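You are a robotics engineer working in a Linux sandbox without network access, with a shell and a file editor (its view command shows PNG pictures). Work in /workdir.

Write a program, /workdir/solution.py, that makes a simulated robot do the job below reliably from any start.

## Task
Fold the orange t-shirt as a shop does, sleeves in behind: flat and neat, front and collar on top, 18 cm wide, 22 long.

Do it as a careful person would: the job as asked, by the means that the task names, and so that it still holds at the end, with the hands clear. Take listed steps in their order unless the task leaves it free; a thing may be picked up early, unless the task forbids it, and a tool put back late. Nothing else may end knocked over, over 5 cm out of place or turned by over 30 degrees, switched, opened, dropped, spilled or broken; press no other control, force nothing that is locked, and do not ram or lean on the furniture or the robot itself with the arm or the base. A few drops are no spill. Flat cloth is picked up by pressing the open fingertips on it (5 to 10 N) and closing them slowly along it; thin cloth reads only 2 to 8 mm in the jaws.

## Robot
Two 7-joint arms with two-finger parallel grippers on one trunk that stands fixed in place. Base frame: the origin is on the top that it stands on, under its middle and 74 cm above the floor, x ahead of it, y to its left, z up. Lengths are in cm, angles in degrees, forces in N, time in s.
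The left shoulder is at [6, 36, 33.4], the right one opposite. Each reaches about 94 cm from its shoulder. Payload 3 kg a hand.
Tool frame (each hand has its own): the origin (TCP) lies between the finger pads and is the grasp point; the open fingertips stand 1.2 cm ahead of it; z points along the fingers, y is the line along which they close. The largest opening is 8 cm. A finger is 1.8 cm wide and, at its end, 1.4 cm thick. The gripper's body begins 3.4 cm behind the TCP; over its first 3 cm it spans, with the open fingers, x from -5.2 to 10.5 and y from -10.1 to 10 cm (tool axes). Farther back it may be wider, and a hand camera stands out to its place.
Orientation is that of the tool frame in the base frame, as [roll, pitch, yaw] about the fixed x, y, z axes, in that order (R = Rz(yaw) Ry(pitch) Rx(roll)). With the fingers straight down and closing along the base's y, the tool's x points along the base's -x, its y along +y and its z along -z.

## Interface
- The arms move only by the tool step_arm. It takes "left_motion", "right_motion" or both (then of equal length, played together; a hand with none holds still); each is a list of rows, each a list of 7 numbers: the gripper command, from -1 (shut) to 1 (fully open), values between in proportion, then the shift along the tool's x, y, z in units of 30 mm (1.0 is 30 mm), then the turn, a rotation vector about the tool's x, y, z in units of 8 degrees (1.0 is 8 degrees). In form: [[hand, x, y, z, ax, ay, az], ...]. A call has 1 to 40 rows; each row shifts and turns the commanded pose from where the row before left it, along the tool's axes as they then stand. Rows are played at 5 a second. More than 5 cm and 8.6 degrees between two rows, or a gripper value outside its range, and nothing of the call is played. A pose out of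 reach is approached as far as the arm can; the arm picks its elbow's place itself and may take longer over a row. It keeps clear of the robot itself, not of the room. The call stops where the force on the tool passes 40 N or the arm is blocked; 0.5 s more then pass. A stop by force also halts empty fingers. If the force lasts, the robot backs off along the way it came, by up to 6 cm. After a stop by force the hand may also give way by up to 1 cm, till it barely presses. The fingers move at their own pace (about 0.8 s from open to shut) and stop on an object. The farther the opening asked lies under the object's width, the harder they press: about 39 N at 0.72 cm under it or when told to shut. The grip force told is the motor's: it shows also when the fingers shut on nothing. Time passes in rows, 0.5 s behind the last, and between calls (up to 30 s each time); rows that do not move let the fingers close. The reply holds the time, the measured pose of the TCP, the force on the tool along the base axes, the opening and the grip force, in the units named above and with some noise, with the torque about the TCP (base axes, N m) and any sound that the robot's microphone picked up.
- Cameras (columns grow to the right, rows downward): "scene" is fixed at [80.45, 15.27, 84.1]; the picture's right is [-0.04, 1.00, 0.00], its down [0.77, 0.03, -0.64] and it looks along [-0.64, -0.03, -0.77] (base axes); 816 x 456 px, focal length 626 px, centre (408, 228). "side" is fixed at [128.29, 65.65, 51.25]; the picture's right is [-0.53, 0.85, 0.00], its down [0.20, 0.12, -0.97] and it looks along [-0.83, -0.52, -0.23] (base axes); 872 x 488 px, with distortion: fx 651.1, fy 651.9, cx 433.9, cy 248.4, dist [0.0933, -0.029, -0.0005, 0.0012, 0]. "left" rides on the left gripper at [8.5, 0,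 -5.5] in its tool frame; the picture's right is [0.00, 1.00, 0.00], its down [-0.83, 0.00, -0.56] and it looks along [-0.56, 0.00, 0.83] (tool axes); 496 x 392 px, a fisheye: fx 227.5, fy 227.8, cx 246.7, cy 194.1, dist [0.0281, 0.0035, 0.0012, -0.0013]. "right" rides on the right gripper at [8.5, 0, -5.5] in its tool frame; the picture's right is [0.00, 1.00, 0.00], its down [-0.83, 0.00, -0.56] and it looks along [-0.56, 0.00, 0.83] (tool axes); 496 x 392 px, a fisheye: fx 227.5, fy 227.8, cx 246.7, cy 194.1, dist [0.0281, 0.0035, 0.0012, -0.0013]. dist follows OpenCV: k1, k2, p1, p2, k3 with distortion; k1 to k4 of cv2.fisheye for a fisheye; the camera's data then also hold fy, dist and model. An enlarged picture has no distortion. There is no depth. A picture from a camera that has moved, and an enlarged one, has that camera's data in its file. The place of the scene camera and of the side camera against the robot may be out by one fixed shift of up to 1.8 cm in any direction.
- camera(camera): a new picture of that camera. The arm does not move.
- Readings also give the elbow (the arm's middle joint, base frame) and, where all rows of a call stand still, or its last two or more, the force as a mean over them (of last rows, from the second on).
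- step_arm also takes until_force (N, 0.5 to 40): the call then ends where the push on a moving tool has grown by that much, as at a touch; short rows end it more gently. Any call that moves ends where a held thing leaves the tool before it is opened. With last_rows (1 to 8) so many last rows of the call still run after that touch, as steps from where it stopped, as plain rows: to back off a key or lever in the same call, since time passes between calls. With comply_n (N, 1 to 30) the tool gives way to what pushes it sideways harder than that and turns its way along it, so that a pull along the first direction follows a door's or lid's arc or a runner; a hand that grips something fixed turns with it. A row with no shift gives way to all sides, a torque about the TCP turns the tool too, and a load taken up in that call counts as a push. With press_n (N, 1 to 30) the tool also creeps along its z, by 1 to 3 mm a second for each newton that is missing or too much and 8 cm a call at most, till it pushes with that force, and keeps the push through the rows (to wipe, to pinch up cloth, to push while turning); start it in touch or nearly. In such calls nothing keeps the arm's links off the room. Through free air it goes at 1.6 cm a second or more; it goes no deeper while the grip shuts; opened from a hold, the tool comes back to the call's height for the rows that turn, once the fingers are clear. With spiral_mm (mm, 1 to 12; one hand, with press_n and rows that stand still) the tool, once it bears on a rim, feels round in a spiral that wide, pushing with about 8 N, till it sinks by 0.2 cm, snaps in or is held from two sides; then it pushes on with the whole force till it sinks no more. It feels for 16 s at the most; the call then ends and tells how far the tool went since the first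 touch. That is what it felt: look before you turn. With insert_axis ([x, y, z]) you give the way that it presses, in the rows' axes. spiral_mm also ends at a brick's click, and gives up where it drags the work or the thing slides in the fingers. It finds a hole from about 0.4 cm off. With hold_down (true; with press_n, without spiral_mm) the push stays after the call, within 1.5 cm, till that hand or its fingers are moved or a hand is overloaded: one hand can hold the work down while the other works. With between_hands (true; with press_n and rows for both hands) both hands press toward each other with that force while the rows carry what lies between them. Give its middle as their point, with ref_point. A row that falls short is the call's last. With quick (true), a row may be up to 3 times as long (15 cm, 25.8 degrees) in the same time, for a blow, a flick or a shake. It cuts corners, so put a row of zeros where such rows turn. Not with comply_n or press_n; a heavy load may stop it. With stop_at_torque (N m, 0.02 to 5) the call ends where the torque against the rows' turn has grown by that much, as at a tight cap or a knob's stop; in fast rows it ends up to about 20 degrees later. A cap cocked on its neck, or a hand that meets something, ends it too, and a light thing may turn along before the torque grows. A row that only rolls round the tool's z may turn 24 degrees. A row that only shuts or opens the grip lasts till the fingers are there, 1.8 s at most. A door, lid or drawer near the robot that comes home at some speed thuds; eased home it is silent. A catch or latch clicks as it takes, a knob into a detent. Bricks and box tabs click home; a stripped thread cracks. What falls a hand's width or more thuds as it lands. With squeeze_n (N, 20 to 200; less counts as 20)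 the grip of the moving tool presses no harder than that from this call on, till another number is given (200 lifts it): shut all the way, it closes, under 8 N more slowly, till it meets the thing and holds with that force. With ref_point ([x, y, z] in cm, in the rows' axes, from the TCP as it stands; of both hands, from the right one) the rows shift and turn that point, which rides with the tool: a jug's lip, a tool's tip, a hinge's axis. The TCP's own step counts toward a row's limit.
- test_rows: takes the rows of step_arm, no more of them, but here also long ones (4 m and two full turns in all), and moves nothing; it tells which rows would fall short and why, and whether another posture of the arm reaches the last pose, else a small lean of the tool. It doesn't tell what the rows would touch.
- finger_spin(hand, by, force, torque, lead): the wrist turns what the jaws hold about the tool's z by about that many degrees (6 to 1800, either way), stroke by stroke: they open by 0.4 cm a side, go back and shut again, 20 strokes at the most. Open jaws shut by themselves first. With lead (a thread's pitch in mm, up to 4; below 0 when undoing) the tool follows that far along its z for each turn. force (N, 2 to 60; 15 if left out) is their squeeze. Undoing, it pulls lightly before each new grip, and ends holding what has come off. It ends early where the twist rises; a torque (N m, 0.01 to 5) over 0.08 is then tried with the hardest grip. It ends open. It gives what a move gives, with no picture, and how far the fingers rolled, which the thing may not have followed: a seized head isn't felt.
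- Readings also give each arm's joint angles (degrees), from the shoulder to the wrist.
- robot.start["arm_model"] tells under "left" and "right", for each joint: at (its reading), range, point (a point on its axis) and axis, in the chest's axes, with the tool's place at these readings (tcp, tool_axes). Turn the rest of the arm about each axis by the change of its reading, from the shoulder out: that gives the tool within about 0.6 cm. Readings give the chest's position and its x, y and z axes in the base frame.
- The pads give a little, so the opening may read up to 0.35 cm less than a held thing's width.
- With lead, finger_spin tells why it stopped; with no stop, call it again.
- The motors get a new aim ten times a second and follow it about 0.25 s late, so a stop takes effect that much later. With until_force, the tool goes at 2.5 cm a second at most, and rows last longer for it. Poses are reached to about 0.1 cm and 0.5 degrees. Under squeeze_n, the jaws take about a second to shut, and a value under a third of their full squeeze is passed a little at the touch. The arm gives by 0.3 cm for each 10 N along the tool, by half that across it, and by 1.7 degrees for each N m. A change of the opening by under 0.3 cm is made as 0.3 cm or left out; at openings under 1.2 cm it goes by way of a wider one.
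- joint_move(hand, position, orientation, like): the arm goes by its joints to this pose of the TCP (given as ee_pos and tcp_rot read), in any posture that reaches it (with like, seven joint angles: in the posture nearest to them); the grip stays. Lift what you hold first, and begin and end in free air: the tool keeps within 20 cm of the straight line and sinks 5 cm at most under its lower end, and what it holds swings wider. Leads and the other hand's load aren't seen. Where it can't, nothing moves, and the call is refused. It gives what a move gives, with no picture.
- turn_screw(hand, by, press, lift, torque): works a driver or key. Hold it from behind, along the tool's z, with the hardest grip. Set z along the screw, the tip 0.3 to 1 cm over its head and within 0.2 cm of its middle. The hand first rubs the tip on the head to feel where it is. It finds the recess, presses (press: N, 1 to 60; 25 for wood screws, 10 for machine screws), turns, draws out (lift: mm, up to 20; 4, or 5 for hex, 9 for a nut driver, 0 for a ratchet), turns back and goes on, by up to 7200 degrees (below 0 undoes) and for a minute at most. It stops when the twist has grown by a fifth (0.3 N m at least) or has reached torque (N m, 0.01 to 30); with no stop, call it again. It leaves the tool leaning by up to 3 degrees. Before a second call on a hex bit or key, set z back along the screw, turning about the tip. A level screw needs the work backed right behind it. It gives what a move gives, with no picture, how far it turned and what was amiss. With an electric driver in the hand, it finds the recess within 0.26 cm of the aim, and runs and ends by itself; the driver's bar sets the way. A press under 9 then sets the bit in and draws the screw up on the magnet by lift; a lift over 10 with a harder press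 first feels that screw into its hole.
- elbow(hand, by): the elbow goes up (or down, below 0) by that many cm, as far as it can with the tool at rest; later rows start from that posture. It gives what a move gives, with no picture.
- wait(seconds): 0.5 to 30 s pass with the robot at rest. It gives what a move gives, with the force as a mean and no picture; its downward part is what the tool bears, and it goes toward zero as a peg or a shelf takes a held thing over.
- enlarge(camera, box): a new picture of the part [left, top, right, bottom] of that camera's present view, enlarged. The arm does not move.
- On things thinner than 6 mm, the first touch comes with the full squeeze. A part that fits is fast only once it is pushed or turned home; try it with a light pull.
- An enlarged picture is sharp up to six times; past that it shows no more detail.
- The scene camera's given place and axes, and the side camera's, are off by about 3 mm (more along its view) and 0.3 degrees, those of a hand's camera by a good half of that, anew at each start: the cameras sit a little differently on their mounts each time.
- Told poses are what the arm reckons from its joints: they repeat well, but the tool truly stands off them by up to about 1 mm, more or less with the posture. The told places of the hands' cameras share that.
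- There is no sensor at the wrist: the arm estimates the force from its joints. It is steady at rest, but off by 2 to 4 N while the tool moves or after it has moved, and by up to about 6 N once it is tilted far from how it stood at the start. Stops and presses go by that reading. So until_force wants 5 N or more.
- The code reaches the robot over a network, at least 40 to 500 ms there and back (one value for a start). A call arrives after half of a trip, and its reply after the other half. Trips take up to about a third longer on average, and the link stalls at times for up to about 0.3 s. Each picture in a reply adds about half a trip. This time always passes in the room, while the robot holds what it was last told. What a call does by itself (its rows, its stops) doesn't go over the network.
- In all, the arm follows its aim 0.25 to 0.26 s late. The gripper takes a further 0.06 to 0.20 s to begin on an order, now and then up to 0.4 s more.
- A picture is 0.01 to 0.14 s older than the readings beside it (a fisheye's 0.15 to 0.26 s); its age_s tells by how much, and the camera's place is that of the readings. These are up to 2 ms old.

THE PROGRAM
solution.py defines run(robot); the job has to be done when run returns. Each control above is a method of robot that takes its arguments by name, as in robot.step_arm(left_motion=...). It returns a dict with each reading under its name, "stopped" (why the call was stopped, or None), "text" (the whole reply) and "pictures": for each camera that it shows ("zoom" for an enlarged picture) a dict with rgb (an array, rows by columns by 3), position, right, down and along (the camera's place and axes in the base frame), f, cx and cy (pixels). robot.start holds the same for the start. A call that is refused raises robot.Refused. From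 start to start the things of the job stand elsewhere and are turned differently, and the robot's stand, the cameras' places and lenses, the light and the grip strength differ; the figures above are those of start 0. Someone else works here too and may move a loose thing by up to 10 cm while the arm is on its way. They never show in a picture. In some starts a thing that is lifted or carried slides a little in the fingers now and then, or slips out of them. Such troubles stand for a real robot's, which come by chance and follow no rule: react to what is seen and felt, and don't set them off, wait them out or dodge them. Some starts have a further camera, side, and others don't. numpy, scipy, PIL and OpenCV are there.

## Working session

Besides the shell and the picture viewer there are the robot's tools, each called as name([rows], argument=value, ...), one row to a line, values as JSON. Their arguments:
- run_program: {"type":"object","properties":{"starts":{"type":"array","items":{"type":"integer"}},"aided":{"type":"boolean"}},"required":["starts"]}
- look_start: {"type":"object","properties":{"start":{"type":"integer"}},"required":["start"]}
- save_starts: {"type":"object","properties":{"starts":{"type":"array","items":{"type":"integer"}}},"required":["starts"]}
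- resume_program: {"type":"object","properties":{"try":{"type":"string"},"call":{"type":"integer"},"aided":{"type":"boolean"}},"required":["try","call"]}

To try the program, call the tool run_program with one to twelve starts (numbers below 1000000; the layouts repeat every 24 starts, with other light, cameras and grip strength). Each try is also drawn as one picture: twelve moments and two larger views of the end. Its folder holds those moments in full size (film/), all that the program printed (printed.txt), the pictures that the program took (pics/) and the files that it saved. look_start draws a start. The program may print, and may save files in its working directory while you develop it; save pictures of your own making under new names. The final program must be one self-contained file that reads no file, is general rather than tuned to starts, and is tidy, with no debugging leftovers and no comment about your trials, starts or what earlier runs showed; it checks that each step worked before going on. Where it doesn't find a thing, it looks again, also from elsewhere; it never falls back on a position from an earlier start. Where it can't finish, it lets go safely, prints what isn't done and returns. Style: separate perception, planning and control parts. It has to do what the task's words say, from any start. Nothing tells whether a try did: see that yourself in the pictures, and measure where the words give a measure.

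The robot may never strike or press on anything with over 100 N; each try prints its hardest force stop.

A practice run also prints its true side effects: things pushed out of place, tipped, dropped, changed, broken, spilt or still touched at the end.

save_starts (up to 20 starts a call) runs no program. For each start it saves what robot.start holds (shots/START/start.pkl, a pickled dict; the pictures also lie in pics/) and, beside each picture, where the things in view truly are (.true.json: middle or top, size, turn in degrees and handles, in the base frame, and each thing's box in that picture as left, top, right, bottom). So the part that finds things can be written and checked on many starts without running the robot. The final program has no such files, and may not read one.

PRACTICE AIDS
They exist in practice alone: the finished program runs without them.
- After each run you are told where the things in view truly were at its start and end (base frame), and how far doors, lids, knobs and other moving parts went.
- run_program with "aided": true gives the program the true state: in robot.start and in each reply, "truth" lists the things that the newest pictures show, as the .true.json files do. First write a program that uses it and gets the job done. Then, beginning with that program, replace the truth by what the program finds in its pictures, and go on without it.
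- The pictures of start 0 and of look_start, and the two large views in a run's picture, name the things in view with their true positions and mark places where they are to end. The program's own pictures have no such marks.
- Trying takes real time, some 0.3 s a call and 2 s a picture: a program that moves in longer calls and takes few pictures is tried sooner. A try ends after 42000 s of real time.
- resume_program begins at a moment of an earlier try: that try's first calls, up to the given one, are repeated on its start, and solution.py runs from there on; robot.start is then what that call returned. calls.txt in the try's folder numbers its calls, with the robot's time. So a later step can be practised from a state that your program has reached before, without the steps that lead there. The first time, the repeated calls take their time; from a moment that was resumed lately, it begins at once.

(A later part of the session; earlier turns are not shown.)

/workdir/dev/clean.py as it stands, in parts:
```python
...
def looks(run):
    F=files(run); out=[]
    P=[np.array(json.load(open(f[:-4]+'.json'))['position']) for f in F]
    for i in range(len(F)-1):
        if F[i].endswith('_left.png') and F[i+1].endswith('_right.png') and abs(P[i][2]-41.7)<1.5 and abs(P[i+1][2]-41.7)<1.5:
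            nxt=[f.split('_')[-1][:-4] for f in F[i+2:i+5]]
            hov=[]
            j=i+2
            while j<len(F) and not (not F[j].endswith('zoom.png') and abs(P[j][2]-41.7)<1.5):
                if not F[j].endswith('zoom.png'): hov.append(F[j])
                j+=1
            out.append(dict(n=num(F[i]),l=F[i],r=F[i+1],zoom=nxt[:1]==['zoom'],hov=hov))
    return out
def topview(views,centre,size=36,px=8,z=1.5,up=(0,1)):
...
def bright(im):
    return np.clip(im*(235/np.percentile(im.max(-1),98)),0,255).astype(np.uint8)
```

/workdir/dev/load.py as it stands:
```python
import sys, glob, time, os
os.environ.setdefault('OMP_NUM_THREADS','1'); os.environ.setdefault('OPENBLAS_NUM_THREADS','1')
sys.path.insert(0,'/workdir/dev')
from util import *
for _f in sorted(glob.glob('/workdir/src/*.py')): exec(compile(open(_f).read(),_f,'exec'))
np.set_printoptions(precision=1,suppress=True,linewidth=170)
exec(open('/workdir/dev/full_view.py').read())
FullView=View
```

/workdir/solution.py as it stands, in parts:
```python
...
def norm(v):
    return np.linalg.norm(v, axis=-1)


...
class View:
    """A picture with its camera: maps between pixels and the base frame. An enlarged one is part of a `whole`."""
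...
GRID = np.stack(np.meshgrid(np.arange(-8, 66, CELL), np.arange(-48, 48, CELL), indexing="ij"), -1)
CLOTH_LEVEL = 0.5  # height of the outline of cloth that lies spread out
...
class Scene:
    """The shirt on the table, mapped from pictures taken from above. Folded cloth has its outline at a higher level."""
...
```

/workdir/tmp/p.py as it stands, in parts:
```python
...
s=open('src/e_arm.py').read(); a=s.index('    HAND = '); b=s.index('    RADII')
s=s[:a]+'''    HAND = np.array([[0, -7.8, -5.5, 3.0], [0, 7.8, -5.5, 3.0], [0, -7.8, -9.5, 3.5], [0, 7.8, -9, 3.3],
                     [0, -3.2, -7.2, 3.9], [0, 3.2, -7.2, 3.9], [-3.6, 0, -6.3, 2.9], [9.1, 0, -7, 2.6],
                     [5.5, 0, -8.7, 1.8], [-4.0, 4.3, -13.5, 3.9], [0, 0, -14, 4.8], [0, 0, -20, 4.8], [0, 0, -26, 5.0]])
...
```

View /workdir/tmp/s.jpg

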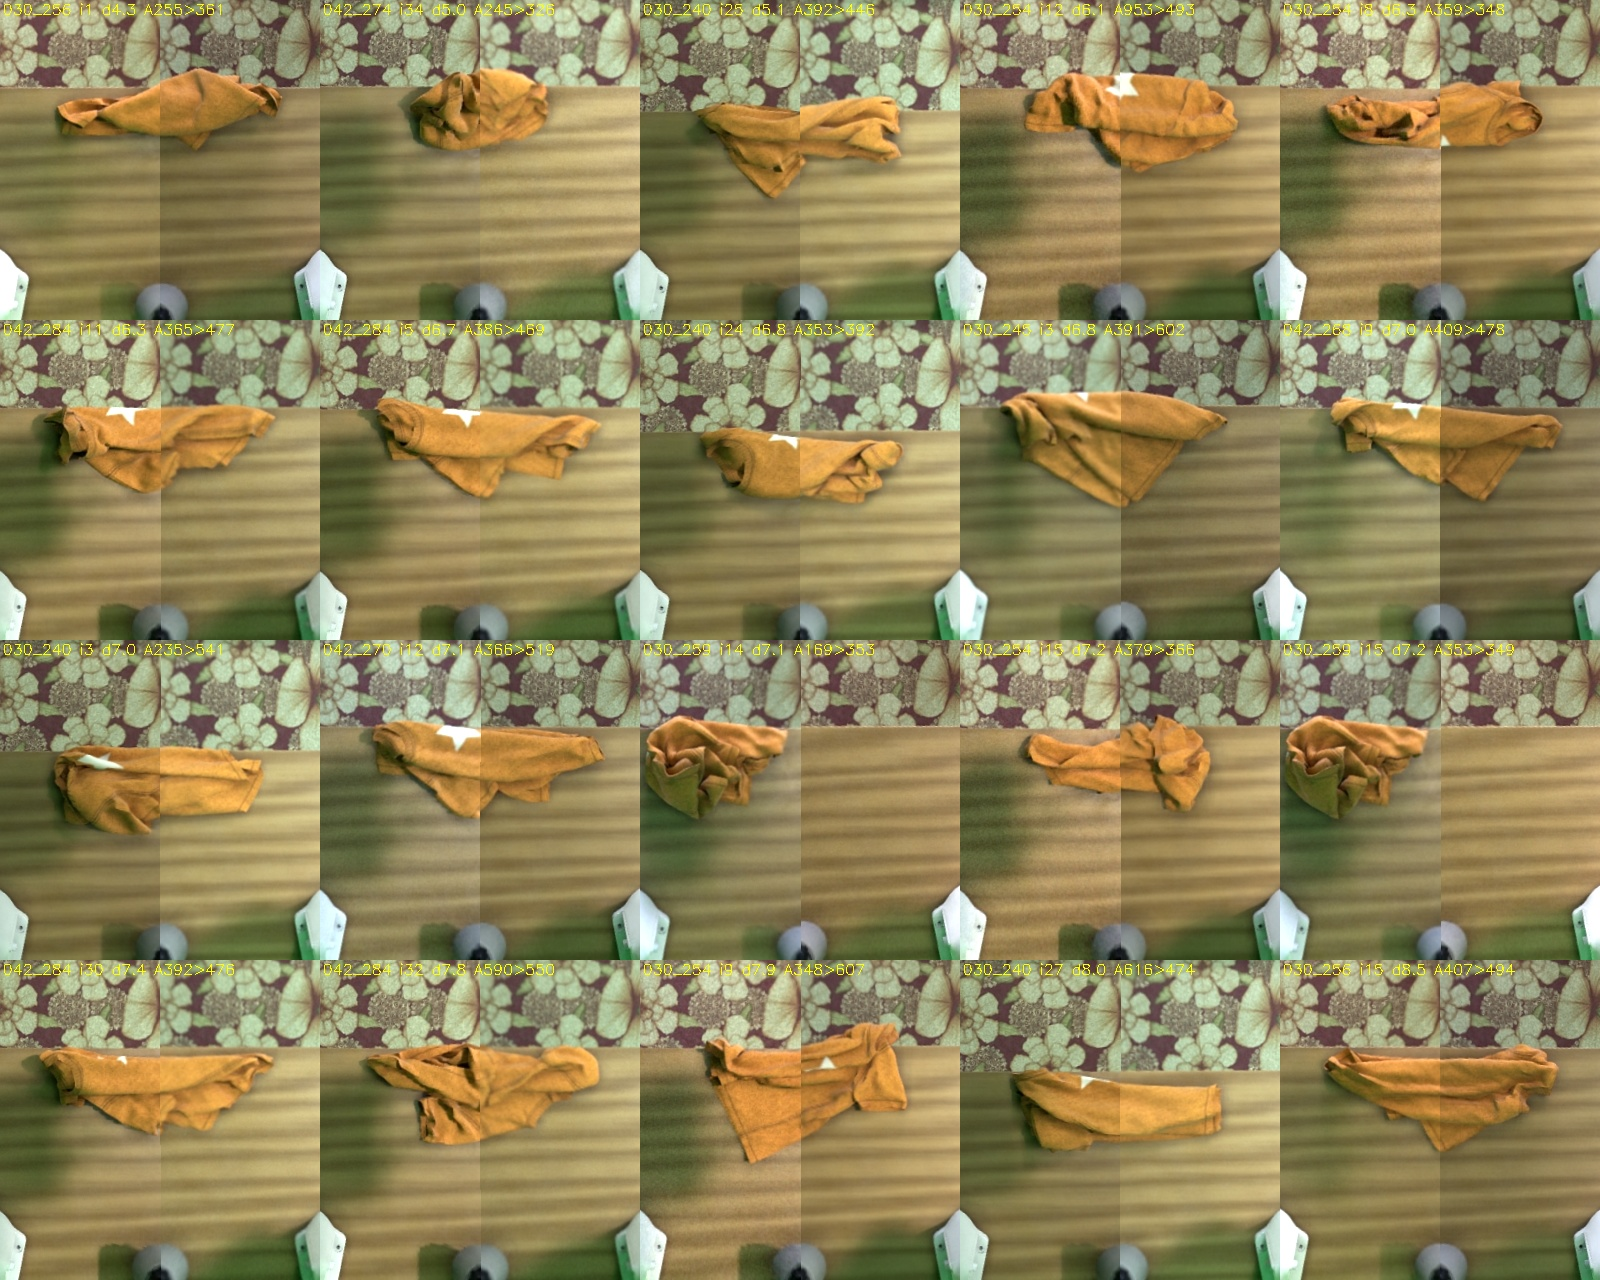

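```bash
cd /workdir; cat > tmp/c3.py <<'E'
exec(open('/workdir/dev/clean.py').read())
rows=[]
for RUN in ('030','042'):
    R=pickle.load(open(f'tmp/looks{RUN}.pkl','rb'))
    for run,res in R.items():
        for i,r in enumerate(res):
            if r['kind']=='state' and i>0 and r.get('edge',60)<50 and res[i-1]['kind']!='none' and norm(r['centre']-res[i-1]['centre'])>.5:
                sc=Scene([View(pic(r['l'])),View(pic(r['r']))],CLOTH_LEVEL,r['edge'])
                g=GRID[sc.mask]; near=(g[:,0]>r['edge']-5)
                wide=np.ptp(g[near,1]) if near.any() else 0
                if wide>20 and abs(g[near,1].mean())<9:
                    n=0
                    for q in res[i:]:
                        if q['kind']!='state': break
                        n+=1
                    rows.append((res[i-1]['area'],r['area'],r['edge']-r['centre'][0],g[:,0].max()-r['edge'],g[:,0].min(),n,run,i))
rows.sort()
for r in rows: print("%4.0f > %4.0f  d%4.1f over%4.1f xmin%4.1f more%2d %s %d"%r)
E
python3 tmp/c3.py; grep -n "lift\b\|COLLAR_HALF\|MIDDLE_" runs/029_start*/solution.py | grep -v "^runs/029_start[0-9]*/solution.py:[0-9]*: *#" | cut -d: -f3- | sort | uniq -c | sort -rn | head -20
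```

```text
 235 >  541  d 7.0 over 0.4 xmin23.5 more11 030_start240 3
 245 >  326  d 5.0 over 2.8 xmin32.2 more 7 042_start274 34
 248 >  740  d17.5 over-4.1 xmin13.0 more 4 030_start259 1
 255 >  361  d 4.3 over 3.2 xmin32.2 more 4 030_start256 1
 272 > 1044  d15.9 over 1.1 xmin 8.8 more 4 042_start276 1
 276 >  981  d16.2 over 1.4 xmin10.8 more 2 042_start284 1
 336 >  571  d12.7 over 2.5 xmin17.0 more 4 030_start261 7
 348 >  607  d 7.9 over 4.0 xmin22.2 more10 030_start254 9
 353 >  392  d 6.8 over 0.1 xmin25.5 more 9 030_start240 24
 359 >  348  d 6.3 over 0.2 xmin33.0 more11 030_start254 8
 361 > 1075  d16.9 over 0.2 xmin 8.2 more 3 030_start256 2
 365 >  477  d 6.3 over 0.4 xmin28.0 more 5 042_start284 11
 366 >  519  d 7.1 over 0.5 xmin26.5 more15 042_start270 12
 379 >  366  d 7.2 over 0.8 xmin28.0 more 4 030_start254 15
 386 >  469  d 6.7 over 1.6 xmin26.5 more 4 042_start284 5
 391 >  602  d 6.8 over 2.2 xmin25.0 more 4 030_start245 3
 392 >  446  d 5.1 over 2.4 xmin23.0 more 8 030_start240 25
 392 >  476  d 7.4 over-0.1 xmin27.8 more13 042_start284 30
 407 >  494  d 8.5 over 0.5 xmin24.0 more 4 030_start256 15
 409 >  478  d 7.0 over 1.5 xmin26.0 more 2 042_start268 9
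 415 >  840  d15.2 over 1.4 xmin12.8 more11 042_start276 15
 419 >  874  d15.9 over-3.2 xmin15.8 more 2 042_start274 23
 449 > 1196  d18.4 over-0.8 xmin 6.2 more 4 042_start274 37
 456 > 1013  d16.2 over-2.6 xmin 9.8 more 2 030_start243 10
 464 >  789  d12.0 over 0.5 xmin20.0 more 4 042_start274 50
 469 >  877  d13.2 over 0.1 xmin12.8 more 3 042_start284 6
 478 > 1152  d18.2 over 1.2 xmin 8.0 more 1 042_start268 10
 481 >  620  d10.7 over-1.1 xmin19.0 more 5 030_start240 17
 494 >  839  d13.6 over 1.0 xmin13.2 more 3 030_start256 16
 519 >  778  d11.1 over 0.5 xmin18.2 more14 042_start270 13
 521 > 1080  d17.8 over-0.4 xmin 5.5 more 4 042_start284 39
 541 >  898  d14.0 over 0.6 xmin 8.8 more10 030_start240 4
 555 > 1220  d18.2 over 1.0 xmin 6.0 more 1 030_start253 3
 590 >  550  d 7.8 over 0.9 xmin25.2 more11 042_start284 32
 602 >  830  d14.0 over 1.0 xmin14.0 more 3 030_start245 4
 607 >  849  d13.8 over 0.8 xmin18.5 more 9 030_start254 10
 611 > 1245  d15.7 over 1.5 xmin 9.8 more 1 030_start245 17
 616 >  474  d 8.0 over-0.1 xmin24.0 more 6 030_start240 27
 620 >  930  d14.8 over-1.4 xmin 8.0 more 4 030_start240 18
 631 >  951  d14.0 over 1.4 xmin10.5 more 3 030_start240 30
 644 > 1315  d17.2 over 0.5 xmin 8.2 more 1 042_start274 8
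 653 > 1140  d16.6 over 0.5 xmin10.2 more 1 030_start261 3
 660 >  715  d12.7 over-3.0 xmin21.0 more 4 030_start256 21
 665 >  858  d15.6 over-2.9 xmin13.8 more 4 030_start243 2
 668 > 1236  d18.1 over 1.5 xmin 7.8 more 1 030_start261 10
 671 >  931  d13.0 over 2.4 xmin12.8 more 2 042_start276 36
 673 > 1116  d17.9 over-1.6 xmin 7.2 more 4 042_start282 11
 677 > 1336  d18.2 over 0.9 xmin 5.8 more 1 042_start284 8
 688 >  673  d11.4 over 2.6 xmin20.8 more 5 042_start282 10
 707 > 1226  d18.3 over 0.5 xmin 4.5 more 1 030_start245 6
 712 > 1243  d18.4 over 2.5 xmin 6.5 more 1 030_start256 18
 713 > 1272  d16.1 over 0.6 xmin 5.0 more 1 030_start240 13
 715 > 1058  d17.2 over-3.2 xmin10.5 more 3 030_start256 22
 720 >  984  d15.1 over-1.0 xmin14.2 more 3 042_start270 2
 725 > 1212  d17.7 over 1.5 xmin 6.2 more 1 030_start254 29
 727 > 1198  d17.2 over 1.2 xmin 6.5 more 1 030_start254 18
 727 >  925  d16.7 over 0.2 xmin10.5 more 2 042_start270 25
 732 >  688  d10.7 over 2.6 xmin21.2 more 6 042_start282 9
 737 > 1149  d17.8 over 1.4 xmin 8.2 more 1 042_start282 4
 739 > 1194  d17.1 over 1.8 xmin 7.5 more 1 042_start274 20
 740 > 1120  d18.0 over 0.4 xmin 9.0 more 3 030_start259 2
 755 > 1188  d18.1 over 0.9 xmin 4.0 more 1 042_start284 42
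 756 > 1277  d15.4 over 0.6 xmin 9.0 more 1 042_start284 15
 764 > 1203  d19.1 over 0.5 xmin 5.8 more 1 030_start254 36
 764 > 1023  d18.8 over-2.8 xmin 9.8 more 5 030_start254 32
 766 > 1178  d14.8 over 1.9 xmin10.8 more 1 030_start259 4
 772 > 1145  d18.3 over-0.2 xmin 7.0 more 3 030_start254 34
 772 > 1032  d17.7 over-2.8 xmin 9.0 more 3 030_start254 21
 776 >  801  d11.3 over 1.0 xmin19.2 more12 042_start270 15
 778 >  776  d10.4 over 0.8 xmin18.0 more13 042_start270 14
 780 > 1116  d16.5 over-1.0 xmin 9.8 more 5 042_start268 2
 786 > 1237  d17.4 over 0.9 xmin 6.5 more 1 042_start282 24
 787 > 1228  d16.4 over 0.6 xmin10.2 more 2 030_start259 19
 789 > 1166  d16.5 over 0.0 xmin12.0 more 3 042_start274 51
 790 > 1177  d16.7 over 2.8 xmin10.0 more 3 042_start274 18
 802 >  727  d10.8 over 0.0 xmin21.2 more 2 030_start254 17
 806 > 1273  d17.7 over 0.5 xmin 7.2 more 1 030_start254 3
 817 > 1063  d18.4 over-1.0 xmin 8.2 more 3 042_start274 6
 826 > 1229  d15.3 over 1.1 xmin 6.5 more 1 030_start240 32
 830 >  707  d12.2 over-0.5 xmin18.5 more 2 030_start245 5
 833 > 1181  d17.7 over-0.5 xmin 8.5 more 1 042_start268 13
 834 > 1254  d18.0 over 1.0 xmin 6.2 more 3 030_start254 27
 838 > 1304  d16.8 over 1.2 xmin 7.2 more 1 030_start256 4
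 839 >  712  d11.2 over 1.0 xmin18.8 more 2 030_start256 17
 840 > 1152  d17.9 over 1.0 xmin 7.0 more 1 042_start274 40
 846 > 1212  d15.8 over 2.4 xmin 9.8 more 5 042_start284 23
 848 > 1125  d17.6 over 1.4 xmin 7.2 more 1 042_start284 27
 852 > 1303  d16.7 over 2.2 xmin 8.8 more 1 030_start261 15
 855 > 1254  d17.6 over 1.6 xmin 5.5 more 1 042_start276 33
 858 >  937  d16.3 over 0.4 xmin 8.5 more 3 030_start243 3
 859 >  936  d17.7 over-3.1 xmin12.8 more 7 042_start282 18
 861 > 1005  d14.0 over 1.4 xmin13.0 more 3 042_start284 25
 865 > 1255  d17.9 over 1.2 xmin 6.0 more 1 030_start254 23
 867 >  668  d11.5 over-1.2 xmin21.0 more 2 030_start261 9
 874 > 1206  d16.5 over 0.2 xmin 7.5 more 1 042_start274 24
 876 > 1076  d17.5 over-0.9 xmin 9.0 more 3 042_start282 2
 877 >  677  d10.0 over 1.6 xmin22.5 more 2 042_start284 7
 888 >  889  d16.5 over-3.8 xmin14.5 more 6 042_start270 21
 898 > 1014  d13.2 over 2.4 xmin10.8 more 9 030_start240 5
 906 > 1047  d19.7 over-3.4 xmin 3.5 more 2 030_start240 20
 911 >  924  d13.0 over 1.4 xmin16.2 more 2 042_start276 3
 924 > 1283  d16.7 over 1.6 xmin 8.8 more 1 042_start276 4
 925 > 1256  d19.2 over 0.2 xmin 6.0 more 1 042_start270 26
 926 >  965  d16.2 over-0.4 xmin12.2 more 6 042_start276 20
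 926 > 1229  d17.3 over 0.5 xmin 8.0 more 1 042_start270 4
 930 >  906  d14.0 over 0.4 xmin12.5 more 3 030_start240 19
 931 > 1261  d17.8 over 1.4 xmin 5.5 more 1 042_start276 37
 932 >  756  d11.1 over 2.9 xmin18.5 more 2 042_start284 14
 932 > 1202  d15.1 over 2.4 xmin10.8 more 1 030_start243 5
 936 > 1085  d18.4 over-2.6 xmin10.0 more 6 042_start282 19
 947 > 1267  d17.5 over 0.9 xmin 6.0 more 1 030_start248 2
 951 > 1202  d14.5 over 3.1 xmin10.0 more 1 042_start276 25
 951 >  826  d13.2 over 0.1 xmin 9.8 more 2 030_start240 31
 953 >  493  d 6.1 over 2.5 xmin27.8 more 7 030_start254 12
 956 >  932  d15.0 over-1.5 xmin16.2 more 4 042_start270 23
 962 >  806  d11.1 over 0.2 xmin18.5 more 2 030_start254 2
 965 > 1104  d19.7 over-0.2 xmin 5.0 more 3 042_start268 4
 967 >  755  d12.0 over-0.9 xmin19.5 more 2 042_start284 41
 975 > 1136  d13.2 over 1.9 xmin10.2 more 7 030_start240 7
 980 >  787  d12.7 over 0.4 xmin18.8 more 3 030_start259 18
 981 > 1163  d15.9 over 2.1 xmin 9.8 more 1 042_start284 2
 984 >  926  d15.5 over 1.5 xmin13.0 more 2 042_start270 3
 984 > 1249  d17.2 over 1.8 xmin 7.0 more 1 042_start274 2
1000 >  555  d 9.5 over-1.0 xmin25.5 more 2 030_start253 2
1005 >  848  d14.7 over 0.1 xmin11.8 more 2 042_start284 26
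1013 > 1308  d17.4 over 0.6 xmin 7.2 more 1 030_start243 11
1014 >  975  d12.3 over 2.9 xmin 8.2 more 8 030_start240 6
1023 >  772  d11.9 over 1.0 xmin19.2 more 4 030_start254 33
1032 >  865  d14.0 over 1.5 xmin14.0 more 2 030_start254 22
1044 >  911  d16.7 over-0.6 xmin13.0 more 3 042_start276 2
1047 > 1302  d17.4 over 0.6 xmin 2.0 more 1 030_start240 21
1053 >  951  d16.3 over 0.1 xmin 9.2 more 2 042_start276 24
1057 >  653  d10.2 over-0.8 xmin23.8 more 2 030_start261 2
1058 > 1113  d15.9 over-1.0 xmin11.2 more 2 030_start256 23
1062 > 1185  d15.8 over 2.1 xmin 6.8 more 5 030_start240 9
1063 >  644  d11.2 over-0.5 xmin23.0 more 2 042_start274 7
1069 >  599  d 9.5 over-0.4 xmin22.2 more 8 042_start284 35
1075 >  838  d11.8 over 0.0 xmin19.2 more 2 030_start256 3
1076 >  737  d12.4 over 1.1 xmin17.8 more 2 042_start282 3
1080 >  967  d16.7 over-1.1 xmin12.0 more 3 042_start284 40
1085 > 1175  d17.0 over 0.6 xmin11.2 more 5 042_start282 20
1086 > 1226  d17.2 over 0.1 xmin11.0 more 4 042_start276 30
1097 >  713  d10.5 over 0.4 xmin15.5 more 2 030_start240 12
1112 >  782  d 9.8 over 1.6 xmin20.8 more 4 042_start276 22
1113 > 1277  d18.3 over 2.2 xmin 5.0 more 1 030_start256 24
1116 > 1123  d17.1 over 1.9 xmin 6.0 more 3 042_start282 12
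1116 >  965  d14.5 over 0.2 xmin13.5 more 4 042_start268 3
1120 >  766  d13.6 over-0.4 xmin16.8 more 2 030_start259 3
1121 >  846  d12.3 over 1.4 xmin17.2 more 6 042_start284 22
1136 > 1062  d12.9 over 1.9 xmin 9.2 more 6 030_start240 8
1145 >  764  d13.6 over-1.0 xmin17.8 more 2 030_start254 35
1147 >  840  d11.9 over 1.5 xmin19.0 more 2 042_start274 39
1157 > 1278  d18.4 over 1.9 xmin 6.5 more 1 042_start282 14
1160 >  786  d11.4 over 0.6 xmin20.2 more 2 042_start282 23
1162 > 1328  d18.6 over 1.8 xmin 6.2 more 1 042_start274 53
1165 > 1160  d16.9 over 0.1 xmin 8.8 more 3 042_start282 22
1166 > 1162  d16.6 over 1.2 xmin11.0 more 2 042_start274 52
1172 > 1262  d16.5 over 2.2 xmin 9.0 more 1 042_start268 6
1177 >  739  d 9.9 over 0.2 xmin22.8 more 2 042_start274 19
1185 > 1190  d14.3 over 1.9 xmin 8.2 more 4 030_start240 10
1187 > 1121  d18.1 over-0.6 xmin 8.0 more 7 042_start284 21
1190 > 1097  d13.0 over 1.6 xmin11.5 more 3 030_start240 11
1196 > 1147  d16.9 over 1.2 xmin 8.0 more 3 042_start274 38
1212 >  861  d10.9 over 2.4 xmin18.2 more 4 042_start284 24
1226 > 1258  d16.8 over 2.6 xmin 9.0 more 3 042_start276 31
1228 > 1272  d16.6 over 0.1 xmin 9.5 more 1 030_start259 20
1254 >  725  d12.7 over-2.0 xmin20.0 more 2 030_start254 28
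1258 >  855  d13.0 over-0.1 xmin17.0 more 2 042_start276 32
     12 HEAP_BITE, HEM_BITE, RIDGE_BITE, MIDDLE_BITE = 2.8, 2.8, 3.6, 5.5
     12 COLLAR_HALF, MIDDLE_INSET, MIDDLE_STRETCH, HEM_CLEAR = LENGTH + 0.3, 2.8, -1.0, -1.5
     12     return spots, lambda pinches: [sweep(pinches, (pinches[0].point + pinches[1].point) / 2, -up, stages, MIDDLE_STRETCH)]
     12     middle, hang = scene.centre + (v.max() - COLLAR_HALF) * up, np.ptp(v) - COLLAR_HALF + HEM_CLEAR
     12     likes = [(way, Pinch(up, MIDDLE_BITE + 0.5 * misses, 0.5, -25 * way)) for way in (left_of(up), -left_of(up))]
     12         """Close the fingers along the cloth and lift it a little; close higher where it pushes back too hard."""
     12               for pinch in crease_spot(scene, middle - 15 * way, way, like, MIDDLE_INSET - less)] for way, like in likes]
```

```bash
cd /workdir; cat > tmp/c4.py <<'E'
exec(open('/workdir/dev/clean.py').read())
R=pickle.load(open('tmp/looks042.pkl','rb'))
res=R['042_start274']; step=0; ims=[]
for i,r in enumerate(res):
    ispat=len(r['hov'])==1 and not r['zoom']
    if r['hov'] and not ispat:
        step+=1
        if step in (21,22,25,26):
            views=[View(pic(r['l'])),View(pic(r['r']))]
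            im=bright(topview(views,np.array([26,0.]),size=76,px=5,z=.5,up=(1,0))).copy()
            for h in r['hov']:
                p=pic(h); print(step,r['n'],r['kind'],r['zoom'],h[-12:],np.round(p['position']),np.round(p['along'],2),np.round(p['right'],2))
            cv2.putText(im,f"before step {step}",(2,14),0,.5,(255,255,0),1); ims.append(im)
cv2.imwrite('tmp/s.jpg',np.hstack(ims)[...,::-1])
E
python3 tmp/c4.py; cat src/f_motion.py | sed -n 1,161p
```

```text
21 500 pat True 507_left.png [29. -7. 16.] [-0.1 -0.4 -0.9] [ 0.9 -0.3 -0. ]
21 500 pat True 08_right.png [41. -9. 17.] [ 0.2 -0.  -1. ] [-0.  1. -0.]
22 521 state True 528_left.png [42. 20. 11.] [-0.5 -0.7 -0.6] [ 0.8 -0.6 -0. ]
22 521 state True 29_right.png [32. -1. 14.] [-0.6 -0.3 -0.8] [ 0.4 -0.9  0. ]
25 588 state True 595_left.png [26.  4. 13.] [-0.7  0.  -0.7] [-0.1 -1.   0. ]
25 588 state True 96_right.png [ 30. -20.  11.] [-0.3  0.8 -0.5] [-0.9 -0.4 -0. ]
26 610 state True 617_left.png [19. -5. 15.] [-0.2 -0.6 -0.8] [ 1.  -0.3 -0. ]
26 610 state True 18_right.png [ 48. -19.  14.] [-0.4  0.5 -0.7] [-0.8 -0.6  0. ]


TIP_AHEAD = 1.2  # from the TCP to the fingertips
FINGERS_DOWN = np.diag([-1.0, 1.0, -1.0])


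@dataclass
class Key:
    """A place that the fingertips pass, with the wished heading and lean of the hand there.

    `lean` points from the tips to the wrist, in degrees. `slack` tells how far place, heading and lean
    may cheaply differ from the wish. A `level` key keeps both fingertips at one height, a `tied` key
    keeps the orientation of the key before it, and `back` draws the hand back along its fingers.
    The search begins at the lean `guess`, where there is one.
    """
    tip: np.ndarray
    heading: float = 0.0
    lean: tuple = (0.0, 0.0)
    slack: tuple = (0.0, 25.0, 20.0)
    level: bool = False
    tied: bool = False
    back: float = 0.0
    guess: tuple = (np.nan, np.nan)


def orientation(angles):
    """Tool orientations for rows of heading and lean, in degrees."""
    heading, x, y = np.moveaxis(np.radians(angles), -1, 0)
    return turn(np.stack([-y, x, 0 * x], -1)) @ turn(heading[..., None] * UP) @ FINGERS_DOWN


def angles_of(rot, near):
    """Heading and lean of a tool orientation, with the heading taken next to `near`."""
    wrist = -rot[:, 2]
    lean = unit(wrist[:2]) * np.arccos(np.clip(wrist[2], -1, 1))
    upright = turn([lean[1], -lean[0], 0]) @ rot
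    return np.r_[near + wrap(bearing(-upright[:, 0]) - near), np.degrees(lean)]


def tool_pose(state):
    """TCP and orientation for states made of the fingertips' place, heading and lean."""
    rot = orientation(state[..., 3:])
    return state[..., :3] - TIP_AHEAD * rot[..., 2], rot


@dataclass
class Motion:
    """The states of both hands at the keys, with the plan's cost and its worst breach of a margin."""
    states: dict
    cost: float
    breach: float

    @property
    def safe(self):
        return self.breach < 1.0


class MotionPlanner:
    """Bends the hands' orientations along given keys till both arms keep clear of everything."""

    # Spheres that cover the mast and the two shoulders, the free room along x, and the easy range of each joint.
    FIXED = np.array([[0, 0, 3, 5.4], [5, 0, 11, 3.8], [-1, 0, 11, 4.0]]
                     + [[2.6 - 0.26 * z, 0, z, 3.0] for z in range(18, 75, 7)]
                     + [[6, 36 * s, z, r] for s in (1, -1) for z, r in ((3, 10.0), (12, 11.0), (21, 11.0), (32, 15.0))])
    WALLS = (-25.0, 63.5)
    EASY = np.radians([[-150, 150], [-66, 95], [-150, 150], [38, 173], [-140, 140], [7, 172], [-204, 114]])
    MARGIN, JOINT_MARGIN = 2.0, np.radians(8.0)

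    def __init__(self, arms):
        self.arms = arms

    def plan(self, joints, states, keys, rounds=12):
        """Gauss-Newton descent on the deviations from the wishes, from the given joints and hand states."""
        wish = np.array([[np.r_[k.tip, k.heading, k.lean] for k in keys[s]] for s in SIDES])
        slack = np.array([[np.repeat(k.slack, (3, 1, 2)) * (not k.tied) for k in keys[s]] for s in SIDES])
        free = np.flatnonzero(slack)
        start = np.array([states[s] for s in SIDES])
        spans = np.abs(np.diff(self._states(wish[None], start, keys)[0], axis=1))
        steps = np.ceil((spans / [7, 7, 7, 22, 15, 15]).max((0, 2)) + 1e-6).astype(int)
        x, best = self._first_guess(wish, keys).ravel()[free] / slack.ravel()[free], None
        for stride in np.linspace(1.0, 0.4, rounds):
            off = np.zeros((len(free) + 1, slack.size))
            off[:, free] = x + np.vstack([np.zeros(len(free)), 0.01 * np.eye(len(free))])
            deviation = off.reshape(-1, *slack.shape) * slack
            path = self._states(wish + deviation, start, keys)
            breach = self._breaches(joints, path, steps)
            swing = np.diff(path[..., 3:], axis=2) - np.diff(self._states(wish[None], start, keys)[..., 3:], axis=2)
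            terms = np.hstack([off[:, free], swing.reshape(len(off), -1) / 25, 3 * breach])
            cost = (terms[0] ** 2).sum()
            if best and cost > best.cost:
                x = best_x + 0.35 * (x - best_x)
                continue
            best, best_x = Motion(dict(zip(SIDES, path[0, :, 1:])), cost, breach[0].max()), x
            jac = (terms[1:] - terms[0]) / 0.01
            step = -np.linalg.solve(jac @ jac.T + 0.5 * np.eye(len(x)), jac @ terms[0])
            if np.abs(step).max(initial=0) < 0.05:
                break
            x = x + step * min(1.0, stride / np.abs(step).max())
        return best

    def _first_guess(self, wish, keys):
        """Near its own base a hand has to lean away from it, and far from it toward it."""
        away = wish[..., :2] - np.array([self.arms[s].base for s in SIDES])[:, None]
        lacking = 2.0 * (36 - norm(away)) - (wish[..., 4:] * unit(away)).sum(-1)
        guess = np.zeros_like(wish)
        outward = np.clip(lacking, 0, 50) * np.clip(1.4 - wish[..., 2] / 55, 0, 1)
        inward = np.clip(2.5 * (np.hypot(norm(away), wish[..., 2] - 10) - 72), 0, 40)
        given = np.array([[k.guess for k in keys[s]] for s in SIDES]) - wish[..., 4:]
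        guess[..., 4:] = np.where(np.isnan(given), unit(away) * (outward - inward)[..., None], given)
        return guess

    @staticmethod
    def _states(values, start, keys):
        """Paths of both hands from their start through the values, as the keys constrain them."""
        path = np.concatenate([np.broadcast_to(start[:, None], (len(values), 2, 1, 6)), values], 2)
        for hand, side in zip(np.moveaxis(path, 0, 2), SIDES):
            for before, state, key in zip(hand, hand[1:], keys[side]):
                if key.tied:
                    state[:, 3:] = before[:, 3:]
                if key.level:
                    along = toward(state[:, 3])
                    state[:, 4:] = along * (along * state[:, 4:]).sum(-1, keepdims=True)
                if key.back:
                    state[:, :3] -= key.back * orientation(state[:, 3:])[..., 2]
        return path

    def _breaches(self, joints, path, steps):
        """How much of each margin the arms use up on their way: 0 is none, 1 is all."""
        dense = np.concatenate([np.linspace(path[:, :, i], path[:, :, i + 1], n + 1)[1:] for i, n in enumerate(steps)])
        found, balls = zip(*(self.sweep(s, joints[s], hand) for s, hand in zip(SIDES, np.moveaxis(dense, 2, 0))))
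        found = np.dstack([*found, self.mutual(*balls)])
        return np.moveaxis(found, 0, 1)[:, found.any(1) | (np.arange(found.shape[2]) == 0)]

    def sweep(self, side, joints, paths):
        """Breaches and sphere centres of one arm along many paths of hand states, by step and path."""
        arm, q, postures = self.arms[side], np.tile(joints, (paths.shape[1], 1)), []
        places, rots = tool_pose(paths)
        for pos, rot in zip(places, rots):
            q = arm.follow(arm.follow(q, pos, rot), pos, rot)
            postures.append(q)
        q = np.concatenate(postures)
        tcp, centres = arm.spheres(q)
        outer, radii = centres[:, :-2], Arm.RADII
        gaps = [self._gaps(outer, self.FIXED[:, :3], self.FIXED[:, 3]) - radii[:-2],
                np.minimum(centres[..., 0] - self.WALLS[0], self.WALLS[1] - centres[..., 0]) - radii,
                outer[..., 2] - radii[:-2] + 0.5]
        found = np.hstack([1 - np.hstack(gaps) / self.MARGIN, norm(tcp - places.reshape(-1, 3))[:, None] - 0.3,
                           (np.abs(np.sin(q[:, 1:2]) * np.sin(q[:, 2:3])) - 0.3) / 0.4,
                           1 - np.minimum(q - self.EASY[:, 0], self.EASY[:, 1] - q) / self.JOINT_MARGIN])
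        return np.maximum(found, 0).reshape(*paths.shape[:2], -1), centres.reshape(*paths.shape[:2], -1, 3)

    def mutual(self, left, right):
        """Breaches of the margin between the two arms, from their sphere centres."""
        return np.maximum(1 - (self._gaps(left, right, Arm.RADII) - Arm.RADII - 0.8) / self.MARGIN, 0)

    @staticmethod
    def _gaps(points, centres, radii):
        """Distance from each point to the nearest of the spheres."""
        square = ((points ** 2).sum(-1)[..., None] + (centres ** 2).sum(-1)[..., None, :]
                  - 2 * points @ np.swapaxes(centres, -1, -2))
        return (np.sqrt(np.abs(square)) - radii).min(-1)
```

View /workdir/tmp/s.jpg

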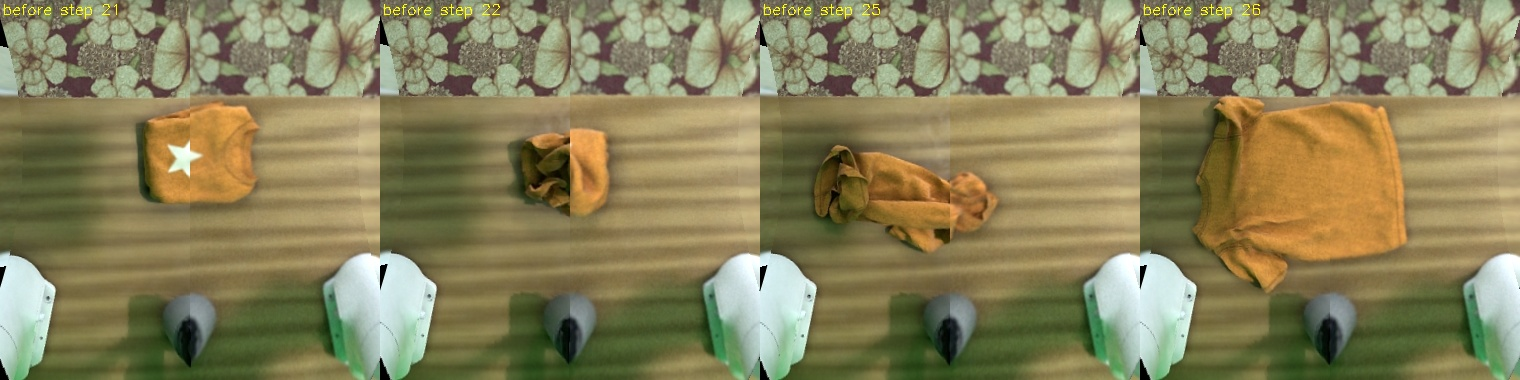

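```bash
cd /workdir; cat tmp/u7.py; cat dev/mock.py; cat src/e_arm.py; awk '$1>=440 && $1<=490' runs/042_start274/calls.txt | head -0; grep -n "" runs/042_start274/calls.txt | sed -n 1p; ls runs/042_start274/pics | awk -F_ '$1>=585 && $1<=612' | grep png | tr '\n' ' '
```

```text
exec(open('/workdir/dev/mock.py').read()); os.chdir('/workdir/tmp'); import hashlib
exec(open('/workdir/solution.py').read())
i=int(sys.argv[1]); k=real_heap(i)[1]; sh=Shirt(np.array([26,23.]),toward(-90)); bad=Shirt(np.array([25,-22.]),toward(90)); st=(sh.place([0,29.5]),-90)
M=Mock(i,[real_heap(i),(np.array([[14,23],[44,23],[43,-8],[15,-10.]]),k),(bad.place(SHIRT),k,(bad.place([4,29.5]),90)),(np.array([[40,-21],[41,21],[33,14],[15,15],[15,-15],[33,-14.]]),k),(sh.place(SHIRT),k,st),(np.array([[24,-21],[42,-21],[42,22],[24,22.]]),k,(np.array([33,-7.]),-90)),(np.array([[24,-21],[42,-21],[42,1],[24,1.]]),k,(np.array([33,-7.]),-90))]); M.stretch=14
thickness=lambda s:2.5
H=[]; sa=M.step_arm
def spy(**kw):
    o=sa(**kw); H.append(str([o[s+'_ee_pos'] for s in SIDES]+[o[s+'_grip_width'] for s in SIDES])); return o
M.step_arm=spy; MOST_STEPS=9; run(M); print(len(H),hashlib.md5(''.join(H).encode()).hexdigest()); open('h.txt','w').write('\n'.join(H))
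exec(open('/workdir/dev/load.py').read())
HALF=[tuple(p) for p in HALF_SHIRT[1:]]
TPL=np.array(HALF+[(-u,v) for u,v in HALF[::-1]],float)
def flat(o,ang,down=True):
    up=toward(ang); ac=left_of(up)*(1 if down else -1); P=lambda p:np.array(o)+np.array(p)[...,:1]*ac+np.array(p)[...,1:]*up
    return P(TPL),P([(-15,0),(15,0),(24.5,29.8),(-24.5,29.8),(0,37.)])
def heap(c):
    a=np.arange(0,360,30); return c+toward(a)*np.array([9,12,8,9,9,8,11,8,9,13,8,9])[:,None], c+np.array([[2,6],[-7,3],[-9,0],[9,5],[-2,-10.]])
def real_heap(i):
    t=json.load(open(f'/workdir/shots/{i}/pics/000_scene.true.json'))['things']; t=[x for x in t if 'shirt' in x['name']][0]
    P=np.array(t['own_corners']+[t['neck']])[:,:2]; Q=np.array([[20.6,6.0],[11.8,3.4],[9.0,0.4],[27.0,3.9],[16.3,-10.1]]); a,b=Q-Q.mean(0),P-P.mean(0)
    e=unit([(a*b).sum(),(a[:,0]*b[:,1]-a[:,1]*b[:,0]).sum()]); return (np.load('/workdir/dev/heap.npy')-Q.mean(0))@[e,left_of(e)]+P.mean(0),P
def folded(o,ang,lo,hi):
    pts,k=flat(o,ang); ac=left_of(toward(ang)); ac=ac*np.sign(ac[0]); u=(pts-o)@ac
    return pts+np.outer(np.clip(u,lo,hi)-u,ac),k
def strip():
    return np.array([[31,-23],[38,-12],[36,10],[31,25],[27,10],[22,-12.]]),np.array([[33,0],[31,-22],[28,-18],[31,24],[30,3.]])
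class Mock:
    class Refused(Exception): pass
    def __init__(s,i,script):
        s.start=start(i); s.script=script; s.k=0; s.t=0
        s.arms={k:Arm(k,s.start['arm_model'][k],np.array(s.start['chest position'])) for k in SIDES}
        s.q={k:np.radians([s.start[k+'_joint angles']]) for k in SIDES}; s.w={k:8 for k in SIDES}; s.held=0; s.stretch=3
    def pose(s,k):
        p,R,_,_=s.arms[k].forward(s.q[k]); return p[0],R[0]
    def reply(s):
        o={'clock':round(s.t,1),'stopped':None,'text':f'held {s.held:.0f}'}
        for k in SIDES:
            p,R=s.pose(k); o[k+'_ee_pos']=p.round(2).tolist(); o[k+'_tcp_rot']=Rot.from_matrix(R).as_euler('xyz',degrees=True).tolist()
            o[k+'_joint angles']=np.degrees(s.q[k][0]).tolist(); o[k+'_grip_width']=max(s.w[k],0.35); o[k+'_wrist_force']=[0,0,float(max(0,1.6-p[2])*30)]
        t=np.c_[s.script[min(s.k,len(s.script)-1)][1],np.zeros(5)].tolist()
        o['truth']=[{'name':'shirt','own_corners':t[:4],'neck':t[4]}]
        return o
    def step_arm(s,until_force=None,press_n=None,squeeze_n=None,quick=False,**m):
        rel=False
        for k in SIDES:
            rows=m.get(k+'_motion')
            if not rows: continue
            assert len(rows)<=40
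            if until_force: rows=rows[:s.stretch]
            p,R=s.pose(k)
            for r in np.array(rows):
                if norm(r[1:4])*3>(15 if quick else 5) or norm(r[4:])*8>8.6: raise s.Refused(f'long row {r}')
                p=p+R@r[1:4]*3; R=R@turn(np.radians(r[4:]*8))
                if press_n: p=p+R[:,2]*(p[2]-1.5)
                for _ in range(3): s.q[k]=s.arms[k].follow(s.q[k],p[None],R[None])
                w=(r[0]+1)*4; rel|=s.w[k]==0 and w>0; s.w[k]=w
            n=len(rows)
        s.t+=n*.2+.7; s.k+=rel; s.held+=(n*.2+.7)*(min(s.w.values())==0)
        return {**s.reply(),'stopped':until_force and 'force'}
    def joint_move(s,hand,position,orientation,like):
        s.q[hand]=np.radians([like]); return s.reply()
    def camera(s,camera):
        if camera not in SIDES: return {}
        p,R=s.pose(camera); d=dict(s.start['pictures'][camera])
        d.update(position=p+R@[8.5,0,-5.5],right=R@[0,1,0],down=R@unit([-.83,0,-.56]),along=R@unit([-.56,0,.83]))
        v=FullView(d); g=np.stack(np.meshgrid(np.arange(496),np.arange(392)),-1); xy=np.clip(v.on_level(g,0.5)[...,:2],-500,500)
        m=np.zeros(GRID.shape[:2],np.uint8); cv2.fillPoly(m,[((s.script[min(s.k,len(s.script)-1)][0]-CORNER)/CELL)[:,::-1].astype(np.int32)],1)
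        d['rgb']=np.where(lookup(m,xy)[...,None]>.5,[190,110,45],[150,125,85]).astype(np.uint8)
        e=s.script[min(s.k,len(s.script)-1)]
        if len(e)>2:
            m[:]=0; a=e[2][1]+36*np.arange(10); P=e[2][0]+toward(a)*np.tile([4.8,2.0],5)[:,None]
            cv2.fillPoly(m,[np.round((P-CORNER)/CELL)[:,::-1].astype(np.int32)],1); d['rgb'][lookup(m,xy)>.5]=240
        return {'pictures':{camera:d},'truth':s.reply()['truth']}
    def elbow(s,hand,by):
        p,R=s.pose(hand)
        for i in range(40): s.q[hand]=s.arms[hand].follow(s.q[hand]*np.where(np.arange(7)==2,.8 if i<35 else 1,1),p[None],R[None])
        return s.reply()
    def enlarge(s,camera,box): return {"pictures":{"zoom":s.camera(camera).get("pictures",{}).get(camera)}}
    def wait(s,seconds): return s.reply()


# ----------------------------------------------------------------------------------------------------------------------
# Planning: motions of the arms
# ----------------------------------------------------------------------------------------------------------------------

class Arm:
    """Kinematics and bulk of one arm. All methods work on many postures at once."""

    # Spheres that cover the hand: their centres in the tool frame, and their radii.
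    HAND = np.array([[0, -7.8, -5.5, 3.0], [0, 7.8, -5.5, 3.0], [0, -7.8, -9.5, 3.5], [0, 7.8, -9, 3.3],
                     [0, -3.2, -7.2, 3.9], [0, 3.2, -7.2, 3.9], [-3.6, 0, -6.3, 2.9], [9.1, 0, -7, 2.6],
                     [5.5, 0, -8.7, 1.8], [-4.0, 4.3, -13.5, 3.9], [0, 0, -14, 4.8], [0, 0, -20, 4.8],
                     [0, 0, -26, 5.0]])
    RADII = np.r_[HAND[:, 3], 6.0, 5.5, 5.5, 6.5, 6.5, 10.0, 8.0]

    def __init__(self, side, model, chest):
        self.sign = SIGN[side]
        self.start = np.radians(model["at"])
        self.points = np.array(model["point"]) + chest
        self.axes = unit(model["axis"])
        self.skew = [np.cross(np.eye(3), a) for a in self.axes]
        self.tcp = np.array(model["tcp"]) + chest
        self.tool = Rot.from_matrix(np.array(model["tool_axes"]).T).as_matrix()
        self.base = self.points[0, :2]

    def forward(self, q):
        """TCP, tool orientation, and a point and the direction of each joint axis."""
        rot, shift, points, axes = np.tile(np.eye(3), (len(q), 1, 1)), 0.0, [], []
        for axis, skew, point, angle in zip(self.axes, self.skew, self.points, (q - self.start).T[..., None, None]):
            points.append(rot @ point + shift)
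            axes.append(rot @ axis)
            rot = rot @ (np.eye(3) + np.sin(angle) * skew + (1 - np.cos(angle)) * (skew @ skew))
            shift = points[-1] - rot @ point
        return rot @ self.tcp + shift, rot @ self.tool, np.stack(points, 1), np.stack(axes, 1)

    def follow(self, q, pos, rot):
        """One step of least joint motion toward the poses, which is how the arm picks its posture."""
        tcp, tool, points, axes = self.forward(q)
        jac = np.concatenate([np.cross(axes, tcp[:, None] - points) / 100, axes], -1)
        twist = np.cross(tool, rot, axis=1).sum(-1) / 2
        error = np.concatenate([(pos - tcp) / 100, twist], -1)[..., None]
        step = (jac @ np.linalg.solve(np.swapaxes(jac, 1, 2) @ jac + 2e-5 * np.eye(6), error))[..., 0]
        return q + step / np.maximum(norm(step) / 0.7, 1)[:, None]

    def spheres(self, q):
        """TCP and the centres of the spheres that cover hand, forearm and upper arm."""
        tcp, tool, points, axes = self.forward(q)
        hand = tcp[:, None] + (self.HAND[:, :3] * [1, self.sign, 1]) @ np.swapaxes(tool, 1, 2)
        shoulder, elbow, wrist, aside = points[:, 1], points[:, 3], points[:, 5], -self.sign * axes[:, 5]
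        back = axes[:, 4] * np.sign(((elbow - wrist) * axes[:, 4]).sum(-1, keepdims=True))
        links = [wrist, wrist + 7.5 * aside, wrist + 7 * aside + 10 * back, wrist + 3 * aside + 19 * back,
                 wrist + 29 * back, elbow, (shoulder + points[:, 2]) / 2]
        return tcp, np.concatenate([hand, np.stack(links, 1)], 1)
1:1 3.5 s step_arm
588_left.png 589_right.png 590_zoom.png 591_zoom.png 592_zoom.png 593_zoom.png 595_left.png 596_right.png 610_left.png 611_right.png 612_zoom.png 
```

```bash
cd /workdir; python3 - <<'E'
import json
L=[l.split() for l in open('runs/042_start274/calls.txt')]
# picture numbers run ahead of call numbers by a fixed amount per enlarge; find by json clock if any
print(json.load(open('runs/042_start274/pics/595_left.json')).keys())
n=0
for k,l in enumerate(L):
    if l[3]=='enlarge': pass
idx=[k for k,l in enumerate(L) if l[3]=='camera']
import glob
F=sorted((int(f.split('/')[-1].split('_')[0]),f) for f in glob.glob('runs/042_start274/pics/*.png') if 'zoom' not in f and '/000' not in f)
j=[n for n,f in F].index(588); k=idx[j]
print(len(F),len(idx)); print(' | '.join(' '.join(l) for l in L[k:k+26]))
E
ls shots | sort -n | tr '\n' ' '
```

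```text
dict_keys(['position', 'right', 'down', 'along', 'f', 'cx', 'cy', 'fy', 'dist', 'model', 'age_s'])
222 222
536 1034.6 s camera | 537 1034.7 s camera | 538 1034.8 s enlarge | 539 1034.9 s enlarge | 540 1035.0 s enlarge | 541 1035.0 s enlarge | 542 1047.1 s step_arm | 543 1047.1 s camera | 544 1047.2 s camera | 545 1049.1 s step_arm | 546 1052.0 s step_arm | 547 1055.3 s step_arm | 548 1059.5 s step_arm | 549 1060.7 s elbow | 550 1067.2 s step_arm | 551 1073.4 s step_arm | 552 1074.7 s step_arm | 553 1075.8 s step_arm | 554 1080.8 s step_arm | 555 1082.1 s joint_move | 556 1088.5 s joint_move | 557 1088.7 s camera | 558 1088.7 s camera | 559 1088.9 s enlarge | 560 1089.0 s enlarge | 561 1089.0 s enlarge
0 1 2 3 4 5 6 7 8 9 10 11 12 13 14 15 16 17 18 19 20 21 22 23 48 49 51 52 55 57 61 62 63 64 66 70 74 77 78 80 82 83 84 89 91 92 93 95 96 97 99 100 102 103 106 108 110 113 114 117 122 125 128 129 131 133 135 136 139 140 142 143 144 145 147 148 150 151 154 156 158 161 162 165 168 170 171 173 174 176 177 179 181 184 187 190 192 193 196 199 202 204 206 207 209 210 212 216 248 256 261 262 
```

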